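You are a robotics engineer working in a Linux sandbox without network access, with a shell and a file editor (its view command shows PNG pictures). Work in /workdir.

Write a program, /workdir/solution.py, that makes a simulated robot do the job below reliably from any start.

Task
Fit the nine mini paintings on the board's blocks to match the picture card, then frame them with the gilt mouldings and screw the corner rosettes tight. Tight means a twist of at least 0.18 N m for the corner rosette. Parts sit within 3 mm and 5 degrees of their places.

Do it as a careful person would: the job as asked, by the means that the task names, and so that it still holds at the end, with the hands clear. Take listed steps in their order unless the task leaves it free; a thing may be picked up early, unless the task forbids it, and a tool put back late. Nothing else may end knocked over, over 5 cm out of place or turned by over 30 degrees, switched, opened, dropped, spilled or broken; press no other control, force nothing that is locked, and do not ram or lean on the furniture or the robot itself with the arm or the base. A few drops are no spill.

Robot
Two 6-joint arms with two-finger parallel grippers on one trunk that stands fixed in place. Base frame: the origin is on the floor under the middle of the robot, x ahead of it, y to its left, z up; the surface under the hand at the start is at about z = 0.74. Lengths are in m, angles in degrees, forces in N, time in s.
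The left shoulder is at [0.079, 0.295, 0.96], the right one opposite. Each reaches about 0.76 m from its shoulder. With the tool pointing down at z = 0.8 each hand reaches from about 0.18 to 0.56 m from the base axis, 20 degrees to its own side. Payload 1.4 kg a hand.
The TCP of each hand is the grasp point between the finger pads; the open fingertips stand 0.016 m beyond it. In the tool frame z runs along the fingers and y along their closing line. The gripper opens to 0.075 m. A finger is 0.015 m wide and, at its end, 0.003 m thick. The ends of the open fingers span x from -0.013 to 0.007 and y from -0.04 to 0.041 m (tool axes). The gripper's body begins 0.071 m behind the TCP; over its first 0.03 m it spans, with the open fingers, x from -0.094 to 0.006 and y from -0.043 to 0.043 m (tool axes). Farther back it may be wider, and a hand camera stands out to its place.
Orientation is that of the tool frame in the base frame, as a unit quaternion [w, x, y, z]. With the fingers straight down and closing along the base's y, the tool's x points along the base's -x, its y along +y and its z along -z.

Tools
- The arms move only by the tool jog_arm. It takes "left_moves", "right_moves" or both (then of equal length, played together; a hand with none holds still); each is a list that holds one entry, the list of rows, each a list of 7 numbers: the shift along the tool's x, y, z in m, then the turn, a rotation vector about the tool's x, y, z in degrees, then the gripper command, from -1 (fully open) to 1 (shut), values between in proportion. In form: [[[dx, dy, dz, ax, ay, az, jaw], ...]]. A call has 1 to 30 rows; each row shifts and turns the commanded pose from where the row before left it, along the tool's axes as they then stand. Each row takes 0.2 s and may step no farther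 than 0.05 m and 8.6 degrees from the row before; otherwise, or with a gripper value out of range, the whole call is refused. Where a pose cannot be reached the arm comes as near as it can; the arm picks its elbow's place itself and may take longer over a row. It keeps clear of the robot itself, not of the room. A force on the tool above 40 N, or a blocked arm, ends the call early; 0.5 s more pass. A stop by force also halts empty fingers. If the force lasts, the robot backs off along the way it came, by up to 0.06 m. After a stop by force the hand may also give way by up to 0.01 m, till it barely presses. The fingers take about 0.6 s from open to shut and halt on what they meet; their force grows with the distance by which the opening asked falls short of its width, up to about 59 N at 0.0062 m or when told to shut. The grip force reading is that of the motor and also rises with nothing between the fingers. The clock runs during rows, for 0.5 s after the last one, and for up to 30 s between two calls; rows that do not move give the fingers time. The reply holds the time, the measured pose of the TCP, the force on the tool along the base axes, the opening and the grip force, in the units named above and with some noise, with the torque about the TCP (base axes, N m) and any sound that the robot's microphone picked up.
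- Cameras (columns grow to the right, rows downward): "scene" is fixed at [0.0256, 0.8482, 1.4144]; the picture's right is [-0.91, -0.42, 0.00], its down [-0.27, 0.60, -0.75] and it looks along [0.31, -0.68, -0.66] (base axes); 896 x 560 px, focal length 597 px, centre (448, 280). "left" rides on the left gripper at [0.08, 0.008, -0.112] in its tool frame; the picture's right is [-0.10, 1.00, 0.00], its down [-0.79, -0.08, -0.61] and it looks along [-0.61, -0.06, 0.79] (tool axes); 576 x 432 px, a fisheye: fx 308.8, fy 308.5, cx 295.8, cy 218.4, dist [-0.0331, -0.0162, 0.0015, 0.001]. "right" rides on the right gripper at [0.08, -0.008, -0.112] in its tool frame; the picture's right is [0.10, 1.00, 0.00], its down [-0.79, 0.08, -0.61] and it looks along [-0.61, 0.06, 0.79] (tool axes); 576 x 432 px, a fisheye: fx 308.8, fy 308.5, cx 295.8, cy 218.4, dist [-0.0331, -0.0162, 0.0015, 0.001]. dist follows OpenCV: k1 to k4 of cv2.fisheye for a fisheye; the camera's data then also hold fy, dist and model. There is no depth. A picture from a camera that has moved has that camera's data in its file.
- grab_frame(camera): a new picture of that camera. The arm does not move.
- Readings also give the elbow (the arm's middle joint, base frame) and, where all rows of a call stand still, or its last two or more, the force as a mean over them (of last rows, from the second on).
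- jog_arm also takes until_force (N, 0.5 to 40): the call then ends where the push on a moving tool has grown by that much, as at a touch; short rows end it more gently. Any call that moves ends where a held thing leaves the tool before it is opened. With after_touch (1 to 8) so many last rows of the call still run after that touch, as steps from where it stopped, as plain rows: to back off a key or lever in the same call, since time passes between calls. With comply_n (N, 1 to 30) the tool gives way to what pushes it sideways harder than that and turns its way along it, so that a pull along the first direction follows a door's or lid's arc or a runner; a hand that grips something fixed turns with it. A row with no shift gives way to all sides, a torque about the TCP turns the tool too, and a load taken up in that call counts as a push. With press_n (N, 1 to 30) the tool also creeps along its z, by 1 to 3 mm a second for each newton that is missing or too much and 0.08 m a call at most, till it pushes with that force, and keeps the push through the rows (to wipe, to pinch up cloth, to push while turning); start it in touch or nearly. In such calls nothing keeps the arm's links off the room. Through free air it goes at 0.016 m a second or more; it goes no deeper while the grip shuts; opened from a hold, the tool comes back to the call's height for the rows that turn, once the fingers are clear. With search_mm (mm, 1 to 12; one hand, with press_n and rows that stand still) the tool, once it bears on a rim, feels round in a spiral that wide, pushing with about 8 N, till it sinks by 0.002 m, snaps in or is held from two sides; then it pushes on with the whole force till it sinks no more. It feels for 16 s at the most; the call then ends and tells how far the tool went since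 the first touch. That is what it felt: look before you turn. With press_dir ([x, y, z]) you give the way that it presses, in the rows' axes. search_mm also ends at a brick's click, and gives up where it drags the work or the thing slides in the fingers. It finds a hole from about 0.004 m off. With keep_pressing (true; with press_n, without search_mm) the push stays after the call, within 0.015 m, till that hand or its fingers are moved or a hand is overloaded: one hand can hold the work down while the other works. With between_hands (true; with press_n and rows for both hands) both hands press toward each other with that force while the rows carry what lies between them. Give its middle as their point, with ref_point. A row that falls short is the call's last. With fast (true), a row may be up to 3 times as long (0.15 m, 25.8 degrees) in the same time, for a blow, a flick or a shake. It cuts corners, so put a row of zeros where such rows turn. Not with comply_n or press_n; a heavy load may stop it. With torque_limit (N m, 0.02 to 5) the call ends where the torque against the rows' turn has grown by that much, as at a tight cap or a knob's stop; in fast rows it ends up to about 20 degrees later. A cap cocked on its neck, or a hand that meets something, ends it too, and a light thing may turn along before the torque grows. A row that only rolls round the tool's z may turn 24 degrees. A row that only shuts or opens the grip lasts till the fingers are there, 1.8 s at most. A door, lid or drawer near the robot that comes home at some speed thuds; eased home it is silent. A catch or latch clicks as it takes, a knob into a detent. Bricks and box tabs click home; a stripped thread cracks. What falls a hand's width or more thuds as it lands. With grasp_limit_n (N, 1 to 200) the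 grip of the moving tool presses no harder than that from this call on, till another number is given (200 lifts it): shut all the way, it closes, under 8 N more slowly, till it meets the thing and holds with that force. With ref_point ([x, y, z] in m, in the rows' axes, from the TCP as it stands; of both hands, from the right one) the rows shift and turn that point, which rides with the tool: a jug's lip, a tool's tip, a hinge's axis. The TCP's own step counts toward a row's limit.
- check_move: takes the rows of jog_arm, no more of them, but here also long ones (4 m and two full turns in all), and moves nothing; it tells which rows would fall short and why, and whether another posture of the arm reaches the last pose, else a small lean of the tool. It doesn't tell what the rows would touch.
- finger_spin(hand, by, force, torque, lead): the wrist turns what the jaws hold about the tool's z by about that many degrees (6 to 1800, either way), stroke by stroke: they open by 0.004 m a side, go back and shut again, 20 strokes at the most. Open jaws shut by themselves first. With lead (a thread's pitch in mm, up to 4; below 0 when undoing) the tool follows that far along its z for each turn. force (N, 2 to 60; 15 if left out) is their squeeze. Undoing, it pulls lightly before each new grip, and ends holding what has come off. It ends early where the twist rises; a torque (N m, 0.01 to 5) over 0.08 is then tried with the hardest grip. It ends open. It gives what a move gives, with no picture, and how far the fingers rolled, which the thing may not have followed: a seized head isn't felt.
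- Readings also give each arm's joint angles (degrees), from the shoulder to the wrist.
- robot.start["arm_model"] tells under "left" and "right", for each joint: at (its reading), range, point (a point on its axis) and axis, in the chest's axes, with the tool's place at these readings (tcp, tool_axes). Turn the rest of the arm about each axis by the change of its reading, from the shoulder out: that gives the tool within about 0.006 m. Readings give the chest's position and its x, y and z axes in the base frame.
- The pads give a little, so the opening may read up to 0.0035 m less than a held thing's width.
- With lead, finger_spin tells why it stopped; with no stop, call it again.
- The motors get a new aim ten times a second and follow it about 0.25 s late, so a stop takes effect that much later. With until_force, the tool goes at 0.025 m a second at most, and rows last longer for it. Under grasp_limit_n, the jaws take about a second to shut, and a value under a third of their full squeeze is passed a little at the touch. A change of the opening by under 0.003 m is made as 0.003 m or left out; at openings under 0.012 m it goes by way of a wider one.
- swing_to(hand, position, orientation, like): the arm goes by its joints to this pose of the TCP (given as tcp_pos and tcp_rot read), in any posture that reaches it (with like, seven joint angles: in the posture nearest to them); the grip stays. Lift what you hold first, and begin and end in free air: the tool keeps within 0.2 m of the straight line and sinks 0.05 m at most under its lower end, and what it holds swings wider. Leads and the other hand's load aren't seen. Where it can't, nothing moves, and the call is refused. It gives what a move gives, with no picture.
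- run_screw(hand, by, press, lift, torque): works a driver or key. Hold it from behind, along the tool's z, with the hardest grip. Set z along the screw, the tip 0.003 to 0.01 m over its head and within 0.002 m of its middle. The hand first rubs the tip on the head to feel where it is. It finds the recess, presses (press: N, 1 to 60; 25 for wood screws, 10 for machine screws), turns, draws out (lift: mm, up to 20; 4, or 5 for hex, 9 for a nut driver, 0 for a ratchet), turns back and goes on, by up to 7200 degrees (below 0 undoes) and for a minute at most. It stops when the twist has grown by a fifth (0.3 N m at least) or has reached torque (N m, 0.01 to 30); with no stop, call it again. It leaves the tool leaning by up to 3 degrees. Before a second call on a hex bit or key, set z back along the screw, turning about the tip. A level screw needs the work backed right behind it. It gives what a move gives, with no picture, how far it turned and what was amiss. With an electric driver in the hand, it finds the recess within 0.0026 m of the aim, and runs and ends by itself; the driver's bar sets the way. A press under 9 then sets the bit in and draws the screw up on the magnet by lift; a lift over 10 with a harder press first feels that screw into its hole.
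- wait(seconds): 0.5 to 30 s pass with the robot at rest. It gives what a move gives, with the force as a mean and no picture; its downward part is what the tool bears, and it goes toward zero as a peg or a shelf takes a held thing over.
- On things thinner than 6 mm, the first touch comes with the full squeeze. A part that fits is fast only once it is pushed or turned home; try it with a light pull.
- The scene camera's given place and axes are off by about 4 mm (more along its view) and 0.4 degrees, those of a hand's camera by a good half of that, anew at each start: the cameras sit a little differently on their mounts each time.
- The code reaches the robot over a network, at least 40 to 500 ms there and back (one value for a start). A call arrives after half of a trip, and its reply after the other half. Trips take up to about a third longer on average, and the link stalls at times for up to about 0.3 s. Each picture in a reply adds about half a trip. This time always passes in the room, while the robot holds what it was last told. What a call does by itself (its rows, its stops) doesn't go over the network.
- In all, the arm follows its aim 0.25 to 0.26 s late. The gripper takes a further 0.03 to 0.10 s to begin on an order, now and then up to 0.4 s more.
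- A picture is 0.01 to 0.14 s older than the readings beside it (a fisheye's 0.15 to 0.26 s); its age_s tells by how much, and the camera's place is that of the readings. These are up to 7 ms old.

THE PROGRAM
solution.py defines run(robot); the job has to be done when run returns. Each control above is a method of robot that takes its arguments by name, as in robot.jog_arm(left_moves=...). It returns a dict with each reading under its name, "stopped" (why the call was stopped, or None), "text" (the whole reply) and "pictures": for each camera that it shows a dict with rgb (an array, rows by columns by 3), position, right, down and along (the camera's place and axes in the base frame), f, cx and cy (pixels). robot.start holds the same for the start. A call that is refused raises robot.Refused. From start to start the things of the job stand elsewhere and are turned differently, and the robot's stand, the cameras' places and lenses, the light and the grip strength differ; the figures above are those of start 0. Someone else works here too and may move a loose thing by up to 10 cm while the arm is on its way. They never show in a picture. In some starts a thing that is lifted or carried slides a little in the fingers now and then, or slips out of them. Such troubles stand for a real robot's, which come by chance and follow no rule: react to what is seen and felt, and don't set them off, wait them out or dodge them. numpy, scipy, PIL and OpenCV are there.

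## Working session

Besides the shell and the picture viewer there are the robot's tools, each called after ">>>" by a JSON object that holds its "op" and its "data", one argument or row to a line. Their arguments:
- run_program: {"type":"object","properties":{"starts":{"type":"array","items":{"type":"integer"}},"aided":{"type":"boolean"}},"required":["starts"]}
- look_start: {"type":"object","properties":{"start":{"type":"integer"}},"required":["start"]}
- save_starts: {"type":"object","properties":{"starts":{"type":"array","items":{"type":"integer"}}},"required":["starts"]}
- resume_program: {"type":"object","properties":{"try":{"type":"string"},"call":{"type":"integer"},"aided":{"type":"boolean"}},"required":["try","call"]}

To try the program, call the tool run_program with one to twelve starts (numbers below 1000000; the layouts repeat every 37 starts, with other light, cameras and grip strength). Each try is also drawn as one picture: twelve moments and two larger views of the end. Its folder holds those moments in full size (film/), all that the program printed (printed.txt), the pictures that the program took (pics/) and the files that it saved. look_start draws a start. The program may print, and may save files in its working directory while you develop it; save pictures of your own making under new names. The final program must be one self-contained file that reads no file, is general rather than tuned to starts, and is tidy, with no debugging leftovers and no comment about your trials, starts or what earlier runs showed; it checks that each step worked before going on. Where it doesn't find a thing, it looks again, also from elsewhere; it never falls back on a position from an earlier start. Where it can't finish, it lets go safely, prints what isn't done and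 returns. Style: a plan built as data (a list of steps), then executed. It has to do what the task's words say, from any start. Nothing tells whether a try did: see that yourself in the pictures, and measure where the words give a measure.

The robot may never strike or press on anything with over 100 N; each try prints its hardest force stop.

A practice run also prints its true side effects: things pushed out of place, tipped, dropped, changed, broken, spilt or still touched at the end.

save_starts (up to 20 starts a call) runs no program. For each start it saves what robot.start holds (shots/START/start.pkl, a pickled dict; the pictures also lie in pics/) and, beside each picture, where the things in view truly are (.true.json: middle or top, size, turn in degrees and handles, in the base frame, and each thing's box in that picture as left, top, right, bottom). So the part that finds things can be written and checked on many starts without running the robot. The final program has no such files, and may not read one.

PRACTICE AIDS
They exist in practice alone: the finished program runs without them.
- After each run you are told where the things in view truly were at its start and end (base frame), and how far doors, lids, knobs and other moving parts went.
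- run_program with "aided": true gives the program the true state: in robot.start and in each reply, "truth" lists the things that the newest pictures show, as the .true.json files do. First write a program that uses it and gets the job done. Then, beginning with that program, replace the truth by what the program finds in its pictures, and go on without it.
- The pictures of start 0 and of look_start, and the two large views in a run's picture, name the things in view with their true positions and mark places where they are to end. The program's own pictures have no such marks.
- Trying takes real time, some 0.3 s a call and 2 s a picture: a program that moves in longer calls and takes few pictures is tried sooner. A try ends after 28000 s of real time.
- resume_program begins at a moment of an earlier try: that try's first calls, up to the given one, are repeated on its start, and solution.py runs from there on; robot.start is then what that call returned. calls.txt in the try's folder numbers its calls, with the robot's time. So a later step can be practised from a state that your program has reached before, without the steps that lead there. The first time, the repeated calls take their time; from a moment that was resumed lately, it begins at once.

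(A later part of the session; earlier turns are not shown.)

```bash
cd /workdir; head -c 29000 src/h_job.py
```

```text
# ------------------------------------------------------------------------------------------ job

# Hand poses of the left arm (x, y, z, heading, tilt); the right arm mirrors them.
SURVEY = [(0.42, 0.50, 0.98, 90, 0), (0.44, 0.32, 0.98, 90, 0), (0.42, 0.40, 0.98, 0, 25), (0.30, 0.40, 0.98, 0, 0),
          (0.44, 0.28, 0.98, -90, 0), (0.40, 0.10, 0.98, 0, 20), (0.36, 0.10, 1.0, 0, 45), (0.48, 0.12, 0.98, 0, 45)]
PARKED = (0.2, 0.47, 0.98, 45, 0)
MOST_TOUCHES, MOST_STROKES = 18, 18
SEEN_OFF = shift(0.9 * MM)  # a held rosette looks this much farther from the camera than its hole is
LOWEST_GRIP = 0.0315  # of the fingertips on a rosette, in the board's frame: any lower, they sweep the mouldings out
LIGHT_PULL = 3  # N
TWIST_RISE, TIGHT = 0.15, 0.38  # N m; TIGHT leaves room for the error of the reading


def mirrored(arm, x, y, z, heading, tilt):
    return stance(x, y * arm.side, z, heading * arm.side, tilt)


class Job:
    """The robot's skills for this job."""

    def __init__(self, robot):
        self.robot, self.scene = robot, Scene()
        self.arms = [Arm(robot, "left"), Arm(robot, "right")]
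        self.first_views = [View(arm, robot.start["pictures"][arm.name]) for arm in self.arms]
        self.random, self.doubt = np.random.default_rng(0), 0.0

    def room(self, without=None):
        return Room(self.scene, self.arms, without)

    def choose(self, efforts, otherwise):
        """The index of the least effort; the more often a step has failed, the more chance has a say."""
        if not np.isfinite(efforts).any():
            raise Setback(otherwise)
        return np.unravel_index((efforts + self.doubt * self.random.random(np.shape(efforts))).argmin(), np.shape(efforts))

    # ---- moving and looking

    def park(self, arm):
        if norm(place_of(arm.hand) - place_of(mirrored(arm, *PARKED))) > 0.04:
            arm.follow(self.room().way(arm, mirrored(arm, *PARKED)))

    def travel(self, arm, goal):
        self.park(self.arms[arm is self.arms[0]])
        arm.follow(self.room().way(arm, goal), rest=2)

    def look(self, arm):
        if arm.joints[2] < STEADY_ELBOW + 20 * DEG:
            arm.pause(1)
        picture = self.robot.grab_frame(camera=arm.name)["pictures"][arm.name]
        arm.read_camera(picture)
        return View(arm, picture)

    def look_from(self, arm, hand):
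        self.travel(arm, hand)
        return self.look(arm)

    def look_at(self, part):
        """Looks at a fitted part from where it shows well, and measures the board."""
        room, choices, efforts = self.room(), [], []
        for view in self.first_views:
            hands = room.viewpoints(view.arm, part.pose)
            if len(hands):
                choices += [(view.arm, hand) for hand in hands]
                efforts += list(room.view_efforts(view, hands, part))
        arm, hand = choices[self.choose(efforts, "there is nowhere to look from")[0]]
        arm.opening = FULLY_OPEN
        view = self.look_from(arm, hand)
        self.see_board(view)
        return view

    def nearest_arm(self, pose):
        return self.arms[int(pose[1, 3] < 0)]

    def get_to_know(self, arm):
        """Looks over an arm's side of the table and calibrates the arm. Returns its views and the board's pose."""
        arm.opening = FULLY_OPEN
        views = [self.look_from(arm, mirrored(arm, *pose)) for pose in SURVEY]
        arm.fingertips = find_fingertips(views)
        board, sightings = search_bare_board(views)
        board, _ = calibrate(arm, sightings, board)
        board_views = [self.look_from(arm, hand) for hand in self.room().outlooks(arm, board, 7)]
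        for _ in range(2):
            board, agreeing = recalibrate(arm, views + board_views, board)
        if agreeing < 7:
            raise Setback(f"the views of the {arm.name} hand do not agree")
        return views, board

    def survey(self):
        """Calibrates the arms, reads the card and finds the parts."""
        scene = self.scene
        views, boards = zip(*(self.get_to_know(arm) for arm in self.arms))
        scene.board = boards[1]
        if miss(*boards)[0] < 0.025:
            scene.board = boards[0] @ motion(step_of(inv(boards[0]) @ boards[1]) / 2)
            for arm, board in zip(self.arms, boards):
                arm.frame = scene.board @ inv(board) @ arm.frame
        scene.board_home = scene.board
        self.read_card([view for some in views for view in some[-2:]][::-1])
        views = views[0] + views[1]
        scene.set_table(views)
        scene.working_pose = self.room().working_pose()
        scene.parts = scene.paintings + [Part(kind, shape) for kind, shape in [(MOULDING, MOULDING_SHAPE), (ROSETTE, ROSETTE_SHAPE)] * 4]
        scene.search_parts(views, scene.parts)

    def read_card(self, views):
        card = next((card for card in (sight_card(view, search_card(view)) for view in views) if card is not None), None)
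        if card is None:
            raise Setback("the card is not in sight")
        self.scene.set_card(card)
        arm = self.nearest_arm(card)
        for aside in (0, 0.07, -0.07):
            if len(read_artworks(views, card)) < len(CELLS):
                views.append(self.look_from(arm, stance(min(card[0, 3] - 0.2, 0.5), card[1, 3] + aside, 1.03, 0, 45)))
        arts = read_artworks(views, card)
        if len(arts) < len(CELLS):
            raise Setback("the card's picture is not seen whole")
        self.scene.paintings = [Part(PAINTING, painting_shape(art)) for art in arts]

    def find(self, part):
        """Looks for a part around where it was last, and then all over the table. If it stands on edge, it is tipped over."""
        tour = [(arm, mirrored(arm, *pose)) for arm in self.arms[::1 if part.kind is PAINTING else -1] for pose in SURVEY]
        for near in (self.scene.board, part.last_known):
            if near is not None:
                arm = self.nearest_arm(near)
                tour = [(arm, hand) for hand in self.room().outlooks(arm, near, 3)] + tour
        views = []
        for arm, hand in tour:
            arm.opening = FULLY_OPEN
            views.append(self.look_from(arm, hand))
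            self.scene.review(views[-1])
            if part.pose is not None:
                return
        if (standing := self.scene.search_standing(views)) is not None:
            part.lose(standing)
            self.tip_over(standing @ HEADINGS[::len(HEADINGS) // 2])
        if part.pose is None:
            raise Setback(f"a {part.kind.name} is not to be found")

    def see_board(self, view, within=np.inf):
        """Measures the board in a view; it has to lie within some distance of where it was."""
        before = self.scene.board
        if not (self.scene.sight_board(view) or self.scene.search_board(view)):
            raise Setback("the board is not where it was")
        if miss(self.scene.board, before)[0] > within:
            raise Setback("the board has been moved")

    # ---- carrying

    def lower(self, arm, hand, within):
        """Lowers the hand gently to a pose. Returns whether it came near enough in height."""
        for extra in (0, 3 * MM):
            arm.go(shift(z=-extra) @ hand, stride=5 * MM, rest=2, free=False)
            if miss(arm.hand, hand)[1] < within:
                return True
        return False

    def descend(self, arm, hand, locate):
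        """Goes down to a hand pose; on the way, locate(view) tells that pose anew."""
        hand = locate(self.look_from(arm, shift(z=HOVER) @ hand))
        arm.go(shift(z=0.02) @ hand, stride=0.015)
        arm.settle(shift(z=0.02) @ hand, 1.5 * MM)
        hand = locate(self.look(arm))
        arm.settle(shift(z=0.02) @ hand, 1.5 * MM)
        if not self.lower(arm, hand, 4 * MM):
            raise Setback("the fingers met something")
        arm.settle(hand, 1.2 * MM)

    def grasp(self, arm, hand, width, locate):
        arm.opening = width + 0.014
        self.descend(arm, hand, locate)
        arm.grip(0)
        if abs(arm.gap - width + 1 * MM) > 2.5 * MM:
            raise Setback("the fingers did not close on the part")

    def see_part(self, view, part):
        """Measures a loose part anew, and searches the view for it if it has been moved."""
        guess = part.pose
        flat = guess[2, 3] < TABLE + 6 * MM and lean_of(guess) < 3 * DEG
        found = self.scene.sight(view, part, levelled(guess) if flat else guess, 7 * MM, 3 * MM, (1 if flat else 3) * DEG)
        if found:
            part.pose = levelled(found.pose) if flat else found.pose
        else:
            part.lose()
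            self.scene.review(view)
        if part.pose is not None and part.kind is ROSETTE:
            part.pose = part.pose @ turn(Z, yaw_of(guess) - yaw_of(part.pose))
        if part.pose is None or miss(part.pose, guess)[0] > 0.02 or miss(part.pose, guess)[2] > 12 * DEG:
            raise Setback(f"the {part.kind.name} is not where it was")

    def take(self, hop):
        arm, part, width = hop.arm, hop.part, hop.part.kind.width

        def locate(view):
            self.see_part(view, part)
            hand, room = part.pose @ hop.grasp, self.room(part)
            if not arm.reaches(hand, -3 * MM):
                raise Setback(f"the {part.kind.name} lies out of this grasp's reach")
            arm.opening = width + next((play for play in (0.014, 0.009)
                                        if not room.meets(apply(hand, hand_cloud(width + play + 2 * MM)), 0)), 0.006)
            return hand

        part.pose = part.pose @ turn(Z, yaw_of(hop.source) - yaw_of(part.pose))
        self.grasp(arm, hop.source @ hop.grasp, width, locate)
        arm.held, arm.load = part, inv(arm.hand) @ part.pose
        part.lose()
        arm.go(shift(z=HOVER) @ arm.hand, stride=0.015, rest=2)
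        self.see_load(self.look(arm))

    def see_load(self, view):
        """Measures how the part sits in the hand. Returns whether the picture shows that."""
        arm, part = view.arm, view.arm.held
        if arm.gap < part.kind.width - 5 * MM:
            raise Setback(f"the {part.kind.name} has slipped from the fingers")
        if part.kind is ROSETTE and self.scene.over_board(view.hand):
            found = fit_held(view, GEM, arm.load, 1.5 * MM, 1e-5, 1e-4)
        else:
            found = fit_held(view, part.shape, arm.load, 1.5 * MM, 1 * MM, (1 if part.kind is MOULDING else 3) * DEG)
            if found.support < 0.85:
                moved = fit_held(view, part.shape, arm.load, 6 * MM, 3.5 * MM, 12 * DEG)
                moved = fit_held(view, part.shape, inv(view.hand) @ moved.pose, 1.5 * MM, 1 * MM, 3 * DEG)
                found = moved if moved.support > max(0.85, found.support + 0.1) else found
        seen = found.support > (0.8 if part.kind is MOULDING else 0.65)
        if seen:
            arm.load = inv(view.hand) @ found.pose
        return seen

    def let_go(self, arm, aside=np.eye(4)):
        """Opens the fingers a little and lifts the hand off the part, with some shift aside."""
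        part = arm.held
        part.pose, arm.held = arm.hand @ arm.load, None
        arm.go(arm.hand, free=False)
        arm.grip(part.kind.width + 7 * MM)
        arm.go(aside @ shift(z=0.015) @ arm.hand, stride=5 * MM, rest=0, free=False)
        arm.go(shift(z=HOVER - 0.01) @ arm.hand, stride=0.015, rest=2)

    def lay_down(self, arm, spot):
        self.see_load(self.look_from(arm, shift(z=HOVER) @ spot @ inv(arm.load)))
        hand = spot @ inv(arm.load)
        arm.go(shift(z=0.015) @ hand, stride=0.015)
        if not self.lower(arm, shift(z=-2 * MM) @ hand, 7 * MM):
            raise Setback("the spot on the table is not free")
        self.let_go(arm)

    def push(self, part, contact, length):
        """Pushes a part along the table with the shut fingers, from a contact on its rim."""
        before, run = part.pose, shift(np.array([-RUN_UP, length]))
        index, grasp = self.choose(self.room(part).efforts(FINGER, contact @ run).sum(0), f"the {part.kind.name} lies out of reach")
        arm, grasp, contact = self.arms[index], FINGER.grasps[grasp], inv(levelled(before)) @ contact

        def locate(view):
            self.see_part(view, part)
            return shift(z=0.015) @ levelled(part.pose) @ contact @ run[0] @ grasp

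        arm.opening = 0
        self.descend(arm, shift(z=0.015) @ levelled(before) @ contact @ run[0] @ grasp, locate)
        start, end = levelled(part.pose) @ contact @ run @ grasp
        part.lose(end)
        arm.go(start, end, stride=5 * MM, rest=2, free=False)
        self.look_around(arm)

    def look_around(self, arm):
        """Lifts the empty hand and looks where things have got to."""
        arm.go(shift(z=0.03) @ arm.hand, stride=0.01, free=False)
        arm.opening = FULLY_OPEN
        self.scene.review(self.look_from(arm, shift(z=0.06) @ arm.hand))

    def tip_over(self, spots):
        """Sweeps the shut fingers through one of these poses, along its x, above what lies flat."""
        runs = spots[:, None] @ shift(np.array([-0.035, 0.035]), 0, 0.019)
        way, index, grasp = self.choose([self.room().efforts(FINGER, run).sum(0) for run in runs], "a part stands out of reach")
        arm, (start, end) = self.arms[index], runs[way] @ FINGER.grasps[grasp]
        arm.opening = 0
        self.travel(arm, shift(z=HOVER) @ start)
        arm.go(start, end, stride=8 * MM, free=False)
        self.look_around(arm)

    def turn_over(self, part):
        """Stands a part on its edge and draws it on over that edge, while it pivots in a light grip."""
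        def spots_in(room):
            spots, efforts = room.spots(part, near, self.random, widened(room.charts[0], 0.03))
            efforts = efforts.reshape(*efforts.shape[:2], -1, len(TILTS))
            efforts = efforts + efforts[..., -1:] + np.where(np.equal(TILTS, TILTS[0]), 0, np.inf)
            return spots, efforts.reshape(*efforts.shape[:2], -1)

        near, width = part.pose, part.kind.width
        hop = self.fetch([part], spots_in)
        arm, spot = hop.arm, levelled(hop.target @ hop.grasp)
        x, z = np.array([(0.6, 0.6, -0.2), (0.5, 0.5, 0.35)]) * width + np.array([(20, 0, -10), (10, -10, -8)]) * MM
        start, *path = spot @ stance(x, 0, z, 0, TILTS[-1])
        self.travel(arm, shift(z=0.02) @ start)
        try:
            arm.grip(0, grasp_limit_n=5)
            arm.go(start, *path, stride=3 * MM, rest=2, free=False)
            arm.go(arm.hand, free=False)
        finally:
            arm.held = None
            part.lose(spot)
            arm.grip(FULLY_OPEN, grasp_limit_n=200)
        self.look_around(arm)
        if part.pose is None:
            self.tip_over(spot[None] @ shift(0.3 * width) @ turn(Z, np.pi))

    def fetch(self, parts, goals_in):
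        """Takes the part that is easiest to bring to a goal. If need be, it pushes the part into the clear first,
        or changes grasp or hand on the table. Returns the last hop, with the part in hand."""
        for count in range(7):
            hops = []
            for part in parts:
                if part.pose is None:
                    self.find(part)
                room = self.room(part)
                hops.append(room.next_hop(part, goals_in(room), room.spots(part, part.pose, self.random),
                                          lambda shape: self.doubt * self.random.random(shape)))
            hop = min(hops, key=lambda hop: hop.effort)
            part, room = hop.part, self.room(hop.part)
            taking = room.efforts(part.kind, turns_of(part.kind, levelled(part.pose))).min() + self.doubt * (count == 0)
            if taking > 3 and not self.scene.over_board(part.pose):
                contacts, efforts = room.pushes(part)
                if efforts.min() + 1.5 < taking:
                    length, contact = self.choose(efforts, "")
                    self.push(part, contacts[contact], PUSHES[length])
                    continue
            if np.isinf(hop.effort):
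                raise Setback(f"no grasp leads the {part.kind.name} to its place")
            self.take(hop)
            if hop.final:
                return hop
            self.lay_down(hop.arm, hop.target)
        raise Setback("the part does not get nearer to its place")

    def withdraw(self, arm):
        """Lifts a hand into free air, or, where the robot's body is in the way, up and away from that."""
        try:
            arm.go(raised(arm.hand, TABLE + 0.07), stride=0.015, free=False)
        except Setback:
            arm.go(shift(0.05, 0, 0.04) @ arm.hand, stride=0.1, free=False)
        arm.reset_aim()

    def recover(self):
        """Brings the hands into free air and empties them."""
        for arm in self.arms:
            arm.pause(0.5)
            if arm.held and arm.gap < arm.held.kind.width - 5 * MM:
                arm.held.lose(arm.hand @ arm.load)
                arm.held = None
            if arm.held and arm.held.kind is ROSETTE and self.scene.over_board(arm.hand) and self.is_fast(arm):
                self.let_go(arm)
            if not arm.held and arm.opening < arm.gap - 2 * MM:
                arm.grip(arm.gap + 6 * MM)
            self.withdraw(arm)
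            if arm.held:
                self.see_load(self.look(arm))
                spots, _ = self.room().spots(arm.held, arm.hand, self.random)
                hands = spots @ inv(arm.load)
                efforts = self.room().hand_efforts(arm, hands, hand_cloud(arm.gap + 6 * MM))
                efforts += norm(arm.solve(hands)[0] - arm.joints, axis=1) / 2
                if np.isinf(efforts.min()):
                    raise Setback(f"there is no spot for the {arm.held.kind.name}")
                self.lay_down(arm, spots[efforts.argmin()])

    def find_lost(self):
        self.find(next(part for part in self.scene.loose() if part.pose is None))

    def turn_face_up(self):
        self.turn_over(next(part for part in self.scene.loose() if part.face_down))

    def put_aside(self, part, keep_clear=0):
        near = part.pose
        hop = self.fetch([part], lambda room: room.spots(part, near, self.random, keep_clear))
        self.lay_down(hop.arm, hop.target)

    def clear_board(self):
        """Takes a stray part off the board, unless it proves to sit in its place."""
        part = self.scene.strays()[0]
        part.place = self.scene.place_near(part)
        if part.place is None or not self.is_home(part):
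            part.place = None
            self.put_aside(part)

    # ---- the board

    def board_is_at(self, pose, within):
        aside, _, angle = miss(self.scene.board, pose)
        return aside < within and angle < 6 * within

    def board_suits(self):
        scene = self.scene
        if scene.fitted():
            return scene.is_complete() or np.isfinite(self.room().framing_effort(scene.board))
        return self.board_is_at(scene.working_pose, 8 * MM)

    def board_is_back(self):
        return self.board_is_at(self.scene.board_home, 0.035)

    def return_board(self):
        """Slides the board back to just short of where it stood."""
        scene = self.scene
        scene.part_at(PAINTING_PLACES[4]).checked = False
        self.slide_board(shift(*0.015 * unit(place_of(scene.board) - place_of(scene.board_home))) @ scene.board_home)

    def pull_board(self):
        """Slides the board within reach, after clearing its way."""
        scene = self.scene
        path = widened(paint(blank(), apply(np.array([scene.board, scene.working_pose]), BOARD[0].hull).reshape(-1, 3), 1), 8 * MM)
        for part in scene.loose():
            if part.pose is not None and at(path, part.hull).any():
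                self.put_aside(part, widened(path, 0.015))
        self.slide_board(scene.working_pose)

    def slide_board(self, goal):
        """Slides the board by its middle, with the fingers closing along the way if they can."""
        scene = self.scene
        handle = MIDDLE_PAINTING if scene.part_at(PAINTING_PLACES[4]) else MIDDLE_BLOCK
        efforts = self.room().efforts(handle, scene.board[None], fingers=False)[0]
        efforts += abs((scene.board @ handle.grasps)[:, :3, X] @ unit(place_of(goal) - place_of(scene.board)))
        efforts += self.room().efforts(handle, goal[None], fingers=False)[0]
        index, grasp = self.choose(efforts, "the board is out of reach")
        arm, grasp = self.arms[index], handle.grasps[grasp]

        def locate(view):
            self.see_board(view, 0.02)
            return levelled(scene.board) @ grasp

        self.grasp(arm, scene.board @ grasp, handle.width, locate)
        grasp = inv(levelled(scene.board)) @ arm.hand
        arm.haul(goal @ grasp)
        scene.set_board(levelled(arm.hand @ inv(grasp)))
        arm.grip(handle.width + 8 * MM)
        arm.go(shift(z=HOVER + 0.02) @ arm.hand, stride=0.01, rest=2)
        self.see_board(self.look(arm))
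        if miss(scene.board, goal)[0] > 0.012:
            raise Setback("the board did not come along")

    # ---- fitting

    def bring(self, parts, place):
        """Brings one of these parts over its place. Returns the arm and the place, turned as the part will be."""
        hop = self.fetch(parts, lambda room: room.fitting(parts[0].kind, self.scene.board, place, FIRST_TURN))
        if hop.part.face_down:
            raise Setback(f"the {hop.part.kind.name} lies face down")
        place = place @ turn(Z, np.round(yaw_of(inv(self.scene.board @ place) @ hop.target) / (15 * DEG)) * 15 * DEG)
        self.travel(hop.arm, raised(self.scene.board @ place, TABLE + 0.055) @ inv(hop.arm.load))
        self.see_work(hop.arm)
        return hop.arm, place

    def see_work(self, arm):
        """Measures the held part and the board in one picture. Returns the part's pose in the board's frame."""
        view, load = self.look(arm), arm.load
        self.see_load(view)
        self.see_board(view, 0.03)
        if lean_of(inv(load) @ arm.load) > 10 * DEG:
            raise Setback(f"the {arm.held.kind.name} has swung in the fingers")
        return inv(self.scene.board) @ view.hand @ arm.load

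    def hand_for(self, arm, pose):
        """The hand's pose that puts the held part at a pose in the board's frame."""
        return self.scene.board @ pose @ inv(arm.load)

    def align(self, arm, pose, within):
        """Holds the part at a pose over the board, going by sight."""
        for _ in range(3):
            arm.go(self.hand_for(arm, pose), stride=0.01)
            arm.settle(self.hand_for(arm, pose), within)
            aside, above, angle = miss(self.see_work(arm), pose)
            if aside < 1.5 * within and abs(above) < 2.5 * MM and angle < 1.5 * DEG:
                return

    def steer(self, arm, pose, arrived, tries, firm=(1, 1, 0)):
        """Slides the held part toward a pose by sight. The aim leads it ever more against friction where it is
        firm (1), gives way where it is soft (-1), and hunts about if that does not do. Returns whether it has arrived."""
        lead, firm, seen = np.zeros(3), np.array(firm), inv(self.scene.board) @ arm.hand @ arm.load
        for count in range(tries):
            error = place_of(inv(pose) @ seen)
            lead = np.clip(np.where(firm < 0, error, lead - firm * error * (count > 0)), -7 * MM, 7 * MM)
            hunt = self.random.normal(0, 1.2 * MM, 3) * abs(firm) * (count > 2)
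            arm.go(self.hand_for(arm, pose @ shift(*lead + hunt)), stride=4 * MM, rest=2, free=False)
            seen = self.see_work(arm)
            if arrived(seen):
                return True
        return False

    def leave_fitted(self, arm, place, aside=np.eye(4)):
        """Lets go of a part and makes sure that it sits in its place."""
        part = arm.held
        self.let_go(arm, aside)
        part.place, part.pose = place, self.scene.board @ place
        view = self.look(arm)
        if not self.scene.sight_board(view) or part.kind is MOULDING or not self.scene.sits(view, part):
            self.check(part)

    def fit_painting(self, place):
        arm, _ = self.bring([part for part, its in zip(self.scene.paintings, PAINTING_PLACES) if its is place], place)
        for _ in range(3):
            self.align(arm, shift(z=0.012) @ place, 0.8 * MM)
            if self.steer(arm, place, lambda seen: miss(seen, place)[1] < 3 * MM, 6):
                return self.leave_fitted(arm, place)
        raise Setback("the painting does not go onto its block")

    def lay_moulding(self, place):
        """Lowers a moulding beside its studs and slides it in: its mitres guide it."""
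        def is_in(seen):
            return (inv(place) @ seen)[1, 3] < 0.8 * MM

        arm, _ = self.bring(self.scene.loose(MOULDING), place)
        beside = place @ shift(0, 0.011)
        self.align(arm, shift(z=0.032) @ beside, 1.5 * MM)
        self.align(arm, shift(z=5 * MM) @ beside, 1 * MM)
        for height, firm in ((2 * MM, (-1, 1, 0.5)), (-3 * MM, (-1, 1, 0))):
            if not self.steer(arm, place @ shift(0, -1 * MM, height), is_in, 8, firm):
                raise Setback("the moulding does not go between its studs")
        self.leave_fitted(arm, place, shift(*(self.scene.board @ place)[:3, Y] * -1.5 * MM))

    def touch(self, arm, pose):
        """Sets the held rosette down lightly at a pose over the board. Returns the height at which it stops."""
        hover = shift(z=5.5 * MM) @ pose
        arm.go(shift(z=5 * MM) @ arm.hand, self.hand_for(arm, hover), stride=4 * MM)
        self.see_work(arm)
        arm.settle(self.hand_for(arm, hover), (1.2 * MM, 1.2 * MM, 3 * MM), 2)
        arm.go(self.hand_for(arm, shift(z=-4.5 * MM) @ pose), stride=3 * MM, rest=2, free=False)
        return (arm.hand @ arm.load)[2, 3] + FLEX * arm.force[Z]

    def is_fast(self, arm):
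        """Pulls lightly at the held rosette. Returns whether its thread holds it."""
        start = arm.hand
        for rise in np.arange(2, 11, 2) * MM:
            arm.go(shift(z=rise) @ start, rest=2, free=False)
            if arm.force[Z] < -LIGHT_PULL or miss(arm.hand, start)[1] > 3 * MM:
                break
        return arm.force[Z] < -LIGHT_PULL

    def start_rosette(self, place):
        """Feels for the top of a stud, tries the rosette on it until it sinks lower than that, and turns it onto the thread."""
        self.scene.doubt_all()
        arm, top = self.bring(self.scene.loose(ROSETTE), place)
        felt = np.mean([self.touch(arm, top @ shift(0, aside)) for aside in (-5 * MM, 5 * MM)])
        level, sight = (self.scene.board @ top)[2, 3], place_of(inv(arm.load) @ arm.mount())
        arm.load = arm.load @ shift(*(level - felt) * sight / sight[Z])
        for count in range(MOST_TOUCHES):
            aside = self.random.normal(0, min(count / 4, 1) * MM, 2)
            if self.touch(arm, top @ SEEN_OFF @ shift(*aside)) < level + 0.45 * SUNK:
                turned = top @ turn(Z, np.linspace(0, -FIRST_TURN, 13)) @ SEEN_OFF
                arm.go(*self.hand_for(arm, shift(z=-4.5 * MM) @ turned), rest=2, free=False)
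                if self.is_fast(arm):
                    return self.leave_fitted(arm, place)
        raise Setback("the rosette does not go onto its stud")

    def resists(self, arm):
        """Turns the gripped rosette on in small steps. Returns whether the twist shows it to be tight."""
        centre = shift(*place_of(arm.hand))
        for count, hand in enumerate(centre @ turn(Z, np.arange(-2, -21, -2) * DEG) @ inv(centre) @ arm.hand):
            arm.go(hand, rest=3, free=False)
            if arm.torque[Z] > TIGHT or count > 3 and arm.torque[Z] < TWIST_RISE:
                break
        return arm.torque[Z] > TIGHT

    def stroke(self, arm, hands, gently):
        """Grips a started rosette and turns it along these hand poses. Returns whether it resists."""
        arm.settle(shift(z=0.012) @ hands[0], 4 * MM)
        if not self.lower(arm, hands[0], 6 * MM):
            raise Setback("the fingers met something")
        arm.settle(hands[0], (3 * MM, 3 * MM, 1.2 * MM), 6)
        arm.grip(0)
        if abs(arm.gap - ROSETTE.width + 1.5 * MM) > 2.5 * MM:
            raise Setback("the fingers did not close on the rosette")
        if miss(arm.hand, hands[0])[1] < -2 * MM:
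            return False
        if not gently:
            with suppress(Setback):
                arm.go(*hands[1:], free=False, torque_limit=TWIST_RISE)
                return False
        return self.resists(arm)

    def tighten(self, place):
        """Screws a started rosette down, stroke by stroke, until it has resisted in two grips running."""
        scene, part = self.scene, self.scene.part_at(place)
        scene.doubt_all()
        heading, index, grasp = self.choose(self.room(part).fitting(ROSETTE, scene.board, place)[1], "the rosette is out of reach")
        arm, over, resisted = self.arms[index], shift(z=0.012), False
        grasps = HEADINGS[heading] @ turn(Z, np.linspace(0, -STROKE, 25)) @ ROSETTE.grasps[grasp]
        
```

```bash
cd /workdir; tail -c +29001 src/h_job.py; cat src/i_plan.py
```

```text
arm.opening = ROSETTE.width + 0.02
        self.travel(arm, over @ scene.board @ place @ shift(z=0.01) @ grasps[0])
        for _ in range(MOST_STROKES):
            view = self.look(arm)
            self.see_board(view, 0.02)
            if not scene.sits(view, part):
                self.check(part)
                raise Setback("the rosette is not where the hand expects it")
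            hands = levelled(scene.board @ raised(inv(scene.board) @ part.pose, LOWEST_GRIP - ROSETTE.depth)) @ grasps
            resists = self.stroke(arm, hands, gently=resisted)
            arm.go(arm.hand, free=False)
            arm.grip(ROSETTE.width + 0.02)
            if resists and resisted:
                part.tight = True
                return arm.go(shift(z=HOVER) @ arm.hand, stride=0.01, free=False)
            arm.go(over @ arm.hand, over @ hands[0], rest=2)
            resisted = resists
        raise Setback("the rosette does not get tight")

    # ---- checking

    def nudge(self, part, along):
        """Pushes a moulding home from outside with the shut fingers, so far from its middle."""
        scene, outside, inside = self.scene, part.place @ shift(along, 0.03), part.place @ shift(along, 0.012)
        index, grasp = self.choose(self.room().efforts(NUDGE, (scene.board @ outside)[None])[0], "the moulding is out of reach")
        arm, grasp = self.arms[index], NUDGE.grasps[grasp]
        arm.opening = 0
        self.see_board(self.look_from(arm, shift(z=HOVER) @ scene.board @ outside @ grasp), 0.02)
        start = scene.board @ outside @ grasp
        if not self.lower(arm, start, 4 * MM):
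            raise Setback("the fingers met something")
        arm.go(scene.board @ inside @ grasp, stride=3 * MM, rest=2, free=False)
        arm.go(start, shift(z=HOVER) @ start, stride=0.01, free=False)

    def is_home(self, part):
        """Looks, if need be from several sides, whether a part sits in its place; nudges a moulding that has crept out."""
        for count in range(5):
            view = self.look_at(part)
            if part.kind is not MOULDING and self.scene.sits(view, part):
                return True
            if part.kind is MOULDING and (gaps := self.scene.gaps(view, part)) is not None:
                out = (gaps > (1 + 0.3 * count) * MM) & ~self.scene.clamped_ends(part)
                if out.any():
                    self.nudge(part, 0.6 * MOULDING_ENDS[out, X].mean())
                    continue
                if np.hypot(gaps.mean(), np.ptp(gaps) / 2) < 2.7 * MM:
                    return True
            self.doubt += 1
        return False

    def check(self, part):
        """A part that does not sit in its place counts as loose again, unless rosettes hold it."""
        part.checked = self.is_home(part)
        if not part.checked:
            if part.kind is not MOULDING or not self.scene.rosettes_on(part):
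                part.lose()
            raise Setback(f"the {part.kind.name} does not sit in its place")
# ----------------------------------------------------------------------------------------- plan

MOST_FAILURES = 8


@dataclass(eq=False)
class Step:
    """A step of the plan. Steps of one stage may be taken in any order; a step that comes undone is taken again.
    The job ends when a vital step has failed too often."""
    stage: int
    name: str
    action: object
    is_done: object
    vital: bool = True
    failures: int = 0


def make_plan(job):
    scene = job.scene

    def each(stage, name, places, action, is_done, vital=True):
        return [Step(stage, f"{name} {number}", partial(action, place), partial(is_done, place), vital)
                for number, place in enumerate(places, 1)]

    def check(place):
        job.check(scene.part_at(place))

    def has(quality):
        return lambda place: getattr(scene.part_at(place), quality, False)

    return [Step(0, "read the card and find the parts", job.survey, lambda: scene.parts),
            Step(1, "find lost parts", job.find_lost, lambda: all(part.pose is not None for part in scene.parts)),
            Step(2, "clear the board", job.clear_board, lambda: not scene.strays()),
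            Step(3, "turn parts face up", job.turn_face_up, lambda: not any(part.face_down for part in scene.parts)),
            Step(4, "bring the board within reach", job.pull_board, job.board_suits),
            *each(5, "fit painting", PAINTING_PLACES, job.fit_painting, scene.part_at),
            *each(6, "lay moulding", MOULDING_PLACES, job.lay_moulding, scene.part_at),
            *each(7, "start rosette", ROSETTE_PLACES, job.start_rosette, scene.part_at),
            *each(8, "check moulding", MOULDING_PLACES, check, has("checked"), vital=False),
            *each(9, "tighten rosette", ROSETTE_PLACES, job.tighten, has("tight")),
            *each(10, "check painting", PAINTING_PLACES, check, has("checked"), vital=False),
            *each(10, "check rosette", ROSETTE_PLACES, check, has("checked"), vital=False),
            Step(11, "slide the board back", job.return_board, job.board_is_back, vital=False)]


def next_step(plan):
    """Of the earliest stage's steps that are still to do, the one that has failed least; or None."""
    for _, steps in groupby(plan, key=lambda step: step.stage):
        waiting = [step for step in steps if (step.vital or step.failures < MOST_FAILURES / 2) and not step.is_done()]
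        if waiting:
            return min(waiting, key=lambda step: step.failures)
    return None


def attempt(job, name, action):
    """Returns whether an action went through."""
    try:
        action()
        return True
    except (Setback, job.robot.Refused) as setback:
        print(f"{name}: {setback}")
        return False


def execute(job, plan):
    while (step := next_step(plan)) and step.failures < MOST_FAILURES:
        job.doubt = 0.5 * step.failures
        if not attempt(job, step.name, step.action) and not any(attempt(job, "recover", job.recover) for _ in range(5)):
            break
        step.failures += not step.is_done()


def run(robot):
    job = Job(robot)
    plan = make_plan(job)
    execute(job, plan)
    for arm in job.arms:
        attempt(job, "clear the hands", partial(job.park, arm))
    undone = [step.name for step in plan if not (job.scene.parts and step.is_done())]
    print("Not done: " + "; ".join(undone) if undone else "Done.")
```

```bash
cd /workdir; cat src/f_scene.py
```

```text
# ---------------------------------------------------------------------------------------- scene

GRAIN = 2 * MM
GRID_X, GRID_Y = np.meshgrid(np.arange(550) * GRAIN, np.arange(-450, 451) * GRAIN)


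@dataclass(eq=False)
class Part:
    """A part, its pose while it lies at a known spot, and where it was last known to be.
    Once it is fitted, its place is the pose in the board's frame where it belongs."""
    kind: Kind
    front: list
    pose: np.ndarray = None
    last_known: np.ndarray = None
    place: np.ndarray = None
    face_down: bool = False
    checked: bool = False
    tight: bool = False

    @property
    def shape(self):
        return BACKS[self.kind] if self.face_down else self.front

    @property
    def hull(self):
        return apply(self.pose, self.shape[0].hull)

    @property
    def looks(self):
        return self.shape if self.place is None else {MOULDING: LAID_MOULDING, ROSETTE: SET_ROSETTE}.get(self.kind, self.shape)

    def pattern(self):
        return Pattern(self.shape, 2 * MM if self.kind is ROSETTE else 2.5 * MM, 3)

    def lose(self, near=None):
        self.last_known, self.pose, self.place = self.pose if near is None else near, None, None
        self.checked = self.tight = False


def cells_of(points):
    """The columns and rows of the scene's maps at which points lie."""
    cells = np.round(points[..., :2] / GRAIN).astype(np.int32) + np.int32([0, len(GRID_X) // 2])
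    return np.clip(cells, 0, np.int32(GRID_X.shape[::-1]) - 1)


def at(chart, points):
    cells = cells_of(points)
    return chart[cells[..., 1], cells[..., 0]]


def blank():
    return np.zeros(GRID_X.shape, np.float32)


def paint(chart, points, value):
    return cv2.fillConvexPoly(chart, cv2.convexHull(cells_of(points)), float(value))


def widened(chart, by):
    size = 2 * round(by / GRAIN) + 1
    return cv2.dilate(chart, cv2.getStructuringElement(cv2.MORPH_ELLIPSE, (size, size)))


def blueness_in(view, height, clear):
    """A map of how blue a view shows the points at some height, and a map of where it shows them."""
    pixels, eye = view.pixels(np.dstack([GRID_X, GRID_Y, height + 0 * GRID_X])), place_of(view.camera)
    return (np.log(sample(view.rgb, pixels) + 8) @ np.float32([-1, 0, 1]),
            (sample(clear, pixels) > 0) & (np.hypot(GRID_X - eye[0], GRID_Y - eye[1]) < 0.6))


def search_card(view):
    """The rough pose of the framed picture on the card."""
    pattern = Pattern(CARD, 4 * MM, 3)
    planes = [upright(x, 0, TABLE, yaw * DEG - QUARTER) @ CARD_STAND for x in np.arange(0.5, 0.9, 0.025) for yaw in (-9, 0, 9)]
    return max((search(view, [pattern], plane, (0.45, 0.02), [0])[0] for plane in planes), key=lambda match: match[0])[2]


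def sight_card(view, guess):
    """The pose of the framed picture on the card near a guess, or None."""
    found = fit(view, CARD, guess, (6 * MM, 12 * MM, 4 * DEG, 2 * DEG))
    found = fit(view, CARD, found.pose, (3 * MM, 8 * MM, 2 * DEG, 1 * DEG))
    return found.pose if found.count > 200 and found.support > 0.8 else None


def read_artworks(views, card):
    """The card's nine artworks, each from the nearest view that shows it whole."""
    sightings, arts = [(view, sight_card(view, card)) for view in views], []
    for row, column in CELLS:
        tiles = [(view, pose @ shift(-column * TILE_PITCH, row * TILE_PITCH)) for view, pose in sightings if pose is not None]
        tiles.sort(key=lambda tile: norm(place_of(tile[0].camera) - place_of(tile[1])))
        faces = [view.flatten(tile, TILE_HALF, TILE_HALF / 20) for view, tile in tiles]
        arts += [rgb for rgb, usable in faces if usable.mean() > 0.98][:1]
    return arts


def fit_mitres(view, pose, spread, clear):
    """Fits only the ends of a moulding, which may lie farther along it by some spread."""
    return fit_within(view, MITRES, pose, np.diag([spread, 0.5 * MM, 1e-4, 1e-4, 1e-4, 1e-4]), clear)


def shows_face(view, part, pose):
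    """Whether a part shows the side that it is taken to: a rosette its red gem or its dark hole, a painting its plain back."""
    def colours(outline, height):
        points = apply(pose, np.c_[outline, [height] * len(outline)])
        return (sample(view.rgb, view.pixels(points)[None])[0] + 8)[view.shows(points) | ~view.shows(points).any()]
    if part.kind is not ROSETTE:
        return not part.face_down or (np.log(colours(np.vstack([disc(0.02, 24), disc(8 * MM, 8)]), 0.012)) @ OPPONENT)[:, 1:].std(0).max() < 0.04
    hole, gem, rim = (np.median(colours(disc(radius, 12), 0.012), 0) for radius in (1.5 * MM, 3.3 * MM, 0.011))
    is_red = gem[0] / rim[0] > 1.12 * gem[1] / rim[1]
    return not is_red and hole[0] < 0.72 * rim[0] if part.face_down else is_red


class Scene:
    """What is known of the table: where the card, the board and the parts are."""

    def __init__(self):
        self.board = self.board_home = self.working_pose = None
        self.paintings, self.parts = [], []
        self.off_table = blank()
        self.card_relief = np.float32(np.clip((GRID_X - 0.54) * np.tan(60 * DEG), 0, 0.29))  # until the card is found

    def loose(self, kind=None):
        return [part for part in self.parts if part.place is None and kind in (None, part.kind)]

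    def strays(self):
        """The loose parts that lie on the board."""
        return [part for part in self.loose() if part.pose is not None and self.over_board(part.pose)]

    def fitted(self, kind=None):
        return [part for part in self.parts if part.place is not None and kind in (None, part.kind)]

    def is_complete(self):
        return not self.loose() and all(part.tight for part in self.fitted(ROSETTE))

    def rosettes_on(self, moulding):
        return [part for part in self.fitted(ROSETTE) if miss(part.place, moulding.place)[0] < 0.15]

    def clamped_ends(self, moulding):
        tight = [place_of(part.place) for part in self.fitted(ROSETTE) if part.tight]
        return np.array([any(norm(end - place) < 0.05 for place in tight) for end in apply(moulding.place, MOULDING_ENDS)])

    def place_near(self, part):
        """The free place that a loose part has all but reached, or None."""
        places = {MOULDING: MOULDING_PLACES, ROSETTE: ROSETTE_PLACES}.get(part.kind) or [PAINTING_PLACES[self.paintings.index(part)]]
        for place in places:
            aside, above, angle = miss(part.pose, self.board @ place)
            if not self.part_at(place) and aside < 8 * MM and above < 5 * MM and (part.kind is ROSETTE or angle < 6 * DEG):
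                return place
        return None

    def doubt_all(self):
        for part in self.parts:
            part.checked = False

    def part_at(self, place):
        return next((part for part in self.parts if part.place is place), None)

    def set_card(self, card):
        foot = levelled(card @ shift(0, -0.154))
        across, behind, _ = np.moveaxis(apply(inv(foot), np.dstack([GRID_X, GRID_Y, 0 * GRID_X])), -1, 0)
        self.card_relief = np.float32(np.clip((behind + 0.008) * np.tan(60 * DEG), 0, 0.29) * (abs(across - 0.06) < 0.23))

    def set_board(self, board):
        """Takes in a new pose of the board; what lies on it has gone along."""
        for part in self.parts:
            if part.pose is not None and self.over_board(part.pose):
                part.pose = board @ inv(self.board) @ part.pose
        self.board = board

    def over_board(self, pose):
        return bool(BOARD[0].covers(place_of(inv(self.board) @ pose)[:2], 5 * MM))

    def set_table(self, views):
        """Finds the table's top: the patch around the board that has the colour next to the board."""
        blueness, shown = map(np.array, zip(*(blueness_in(view, TABLE, view.clear) for view in views)))
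        count = shown.sum(0)
        blueness = (blueness * shown).sum(0) / (count + 1e-6)
        board = paint(blank(), apply(self.board, BOARD[0].hull), 1)
        usual = np.median(blueness[(widened(board, 0.06) > widened(board, 0.02)) & (count > 0)])
        blue = cv2.morphologyEx(np.uint8((blueness > usual - 0.18) & (count > 0)), cv2.MORPH_OPEN, np.ones((9, 9)))
        _, patches = cv2.connectedComponents(blue | np.uint8(widened(board, 0.03)))
        top = (patches == at(patches, place_of(self.board))) & (blue > 0)
        top &= GRID_X > np.median(top.argmax(1)[top.any(1)]) * GRAIN - 4 * MM
        self.off_table = cv2.fillConvexPoly(blank() + 1, cv2.convexHull(np.int32(np.argwhere(top)[:, ::-1])), 0)

    def search_standing(self, views):
        """Where most views show something unknown standing on the table (x across it), or None."""
        open_table, votes, count = widened(self.off_table + self.card_relief, 0.01) == 0, blank(), blank()
        for view in views:
            blueness, shown = blueness_in(view, TABLE + 0.012, self.unhidden(view, None, True))
            shown &= open_table
            if shown.any():
                votes += shown & (blueness < np.median(blueness[shown]) - 0.3)
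                count += shown
        _, patches = cv2.connectedComponents(np.uint8((votes >= 3) & (votes > 0.7 * count)))
        sizes = np.bincount(patches.ravel())
        sizes[patches[widened(np.float32(~open_table), GRAIN) > 0]] = 0
        if sizes.max() < 20:
            return None
        points = np.dstack([GRID_X, GRID_Y])[patches == sizes.argmax()]
        across = np.linalg.eigh(np.cov(points.T))[1][:, 0]
        return upright(*points.mean(0), TABLE, np.arctan2(*across[::-1]))

    def relief(self, without=None):
        """A map of how high things stand over the table."""
        bodies = [] if self.board is None else [apply(self.board, prism.hull) for prism in BOARD + STUDS]
        bodies += [part.hull for part in self.parts if part is not without and part.pose is not None]
        heights = blank()
        for points in sorted(bodies, key=lambda points: points[:, 2].max()):
            paint(heights, points, points[:, 2].max() - TABLE)
        return np.maximum(heights, self.card_relief)

    def unhidden(self, view, without=None, beside_board=False):
        """The usable pixels of a view, less those that other loose parts or rosettes, the hand's load and perhaps the board cover."""
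        hulls = [part.hull for part in self.parts if part is not without and part.pose is not None
                 and (part.place is None or part.kind is ROSETTE or beside_board)]
        if view.arm.held not in (None, without):
            hulls.append(apply(view.hand @ view.arm.load, view.arm.held.shape[0].hull))
        return view.without(hulls + [apply(self.board, BOARD[0].hull)] * beside_board)

    def shape_of(self, parts):
        """Some fitted parts as one shape, in the board's frame."""
        return [prism.moved(levelled(inv(self.board) @ part.pose)) for part in parts for prism in part.looks]

    def sight_board(self, view, spread=3 * MM, guess=None):
        """Measures the board anew in a view; loose mouldings guide the fit only roughly. Returns whether that worked."""
        guess = self.board if guess is None else guess
        guess, clear = upright(*place_of(guess)[:2], TABLE, yaw_of(guess)), self.unhidden(view)
        shape, height, lean = BOARD + self.shape_of(self.fitted()), 2 * MM, 0.4 * DEG
        firm = shape
        if self.fitted(MOULDING):
            firm, height, lean = self.shape_of(self.fitted(PAINTING)), 0.4 * MM, 0.12 * DEG
        found = fit(view, shape, guess, (spread, height, lean, spread * 5), clear)
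        found = fit(view, firm, found.pose, (1.2 * MM, height, lean, 0.4 * DEG), clear)
        good = found.count >= 60 and found.support > 0.6
        if good:
            self.set_board(found.pose)
        return good

    def search_board(self, view):
        """Searches a view for the board around its last place. Returns whether it was found."""
        pattern = Pattern(BOARD + self.shape_of(self.fitted()), 3 * MM, 4)
        score, _, pose = search(view, [pattern], self.board @ shift(z=BLOCK_TOP), (0.14, 0.14), np.arange(-40, 41, 4) * DEG)[0]
        return score > 0.25 and self.sight_board(view, 5 * MM, pose @ shift(z=-BLOCK_TOP))

    def sight(self, view, part, guess, spread=5 * MM, height=1.5 * MM, lean=0.3 * DEG):
        """Measures a part near a guess. Returns its fit if the picture bears it out, else None."""
        clear = self.unhidden(view, part, not self.over_board(guess))
        twist = 1e-4 if part.kind is ROSETTE else spread / norm(part.shape[0].outline[0])
        rough = fit(view, part.shape, guess, (spread, height, lean, twist), clear).pose
        if part.kind is MOULDING:
            rough = max((fit_mitres(view, rough @ shift(along), 8 * MM, clear) for along in (0, -0.02, 0.02)), key=lambda found: found.count).pose
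        found = fit(view, part.shape, rough, (1.5 * MM, height, lean, min(twist, 1 * DEG)), clear)
        return found if found.count >= 30 and found.support >= 0.65 and found.pose[2, 3] > TABLE - 0.011 else None

    def sits(self, view, part):
        """Whether a view shows a fitted painting on its block, or a rosette far enough down its stud."""
        place = self.board @ part.place
        if part.kind is PAINTING:
            found = self.sight(view, part, place, 2 * MM, 2 * MM, 1.5 * DEG)
            good = found and self.recognise(view, found) is part and np.less(miss(found.pose, place), (2.2 * MM, 2.5 * MM, 3 * DEG)).all()
        else:
            spread = np.diag([1 * MM, 1 * MM, 4 * MM, 1e-3, 1e-3, 1e-3])
            found = fit_within(view, GEM, place @ shift(z=-5 * MM), spread, view.clear)
            aside, above, _ = miss(found.pose, place)
            good = found.support > 0.65 and shows_face(view, part, found.pose) and aside < 2.5 * MM and above < (SEATED + 3 * MM if part.tight else 0)
        if good:
            part.pose = found.pose
        return bool(good)

    def gaps(self, view, part):
        """How far outward of its place each end of a laid moulding lies, or None. It goes by
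        the paintings and by the edge that the moulding turns away from the camera."""
        clear = view.without([rosette.hull for rosette in self.fitted(ROSETTE)])
        board = fit(view, self.shape_of(self.fitted(PAINTING)), self.board, (1.5 * MM, 1.5 * MM, 0.3 * DEG, 0.5 * DEG), clear).pose
        place = board @ part.place
        edge = INNER_EDGE if place_of(inv(place) @ view.camera)[Y] > 0 else OUTER_EDGE
        found = fit(view, edge, place, (3 * MM, 1e-5, 1e-5, 1.2 * DEG), clear)
        if found.count < 35 or found.support < 0.7:
            return None
        part.pose = self.board @ inv(board) @ found.pose
        return apply(inv(place) @ found.pose, MOULDING_ENDS)[:, Y]

    def recognise(self, view, found):
        """Which painting a fit shows, or None. It turns the fit upright."""
        scores = likeness(view, found.pose, [painting.front[0].colour for painting in self.paintings])
        index, quarters = np.unravel_index(scores.argmax(), scores.shape)
        found.pose = found.pose @ turn(Z, quarters * QUARTER)
        return self.paintings[index] if scores.max() > 0.6 else None

    def identify(self, view, part, guess, height, lean):
        """Like sight, but it also makes sure which painting it is, and which way round and up a part lies."""
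        turns = {PAINTING: range(0, 90, 15), MOULDING: (0, 180), ROSETTE: (0,)}[part.kind]
        fits = [self.sight(view, part, guess @ turn(Z, angle * DEG), 4 * MM, height, lean) for angle in turns]
        fits = [found for found in fits if found and shows_face(view, part, found.pose)]
        if part.kind is MOULDING:
            clear = self.unhidden(view, part, not self.over_board(guess))
            fits = [fit_mitres(view, found.pose, 1 * MM, clear) for found in fits]
            fits = [found for found in fits if found.count >= 12 and found.support > 0.6]
        found = max(fits, key=lambda found: found.count, default=None)
        if found and part.kind is PAINTING and self.recognise(view, found) is not (None if part.face_down else part):
            return None
        return found

    def search_parts(self, views, parts, anyhow=False):
        """Searches views for parts that lie flat on the table, or anyhow on top of something."""
        level, height, lean = (TABLE + 0.015, 8 * MM, 8 * DEG) if anyhow else (TABLE, 1.5 * MM, 0.3 * DEG)
        for kind, least in product((PAINTING, MOULDING, ROSETTE), (0.55, 0.3)):
            for view in views:
                wanted = [part for part in parts if part.kind is kind and part.pose is None]
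                models = wanted if kind is PAINTING else wanted[:1]
                middle = place_of(view.camera) - 0.5 * (view.camera[2, 3] - TABLE) * view.hand[:3, 2] / view.hand[2, 2]
                matches = search(view, [model.pattern() for model in models], shift(*middle[:2], level + 0.01), (0.26, 0.26),
                                 np.multiply(kind.yaws, DEG), 1 if kind is PAINTING else 6, self.unhidden(view)) if models else []
                for score, index, pose in matches:
                    part = wanted[index] if kind is PAINTING else next((part for part in wanted if part.pose is None), None)
                    if part and score > least and not self.taken(pose, kind) and (anyhow or not self.over_board(pose)):
                        found = self.identify(view, part, pose @ shift(z=-0.01), height, lean)
                        if found and not self.taken(found.pose, kind):
                            part.pose = found.pose
                            self.refine(views, part, height, lean)

    def review(self, view):
        """Measures the board and the loose parts that should be in plain sight, and searches for those that are gone."""
        if view.shows(place_of(self.board)[None]).all() and view.steepness(self.board) > 0.5:
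            self.sight_board(view, 6 * MM)
        for part in self.loose():
            if part.pose is not None and view.shows(part.hull).all() and view.steepness(part.pose) > 0.5:
                found = self.sight(view, part, part.pose, 4 * MM, 2 * MM, 1 * DEG)
                if found:
                    part.pose = found.pose
                else:
                    part.lose()
        for face_down, anyhow in product((False, True), repeat=2):
            lost = [part for part in self.loose() if part.pose is None and (part.kind in BACKS or not face_down)]
            for part in lost:
                part.face_down = face_down
            self.search_parts([view], lost, anyhow)

    def refine(self, views, part, height, lean):
        """Measures a part again in the view that shows it best."""
        def worth(view):
            return view.shows(part.hull).mean() ** 3 * view.steepness(part.pose) / norm(place_of(view.camera) - place_of(part.pose))
        found = self.identify(max(views, key=worth), part, part.pose, height, lean)
        if found:
            part.pose = found.pose

    def taken(self, pose, kind):
        """Whether the card, another loose part or a fitted part of this kind is at this spot."""
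        return at(self.card_relief, place_of(pose)) > 0.02 or any(
            part.shape[0].covers(place_of(inv(part.pose) @ pose)[:2], 4 * MM)
            for part in self.parts if part.pose is not None and (part.place is None or part.kind is kind))
```

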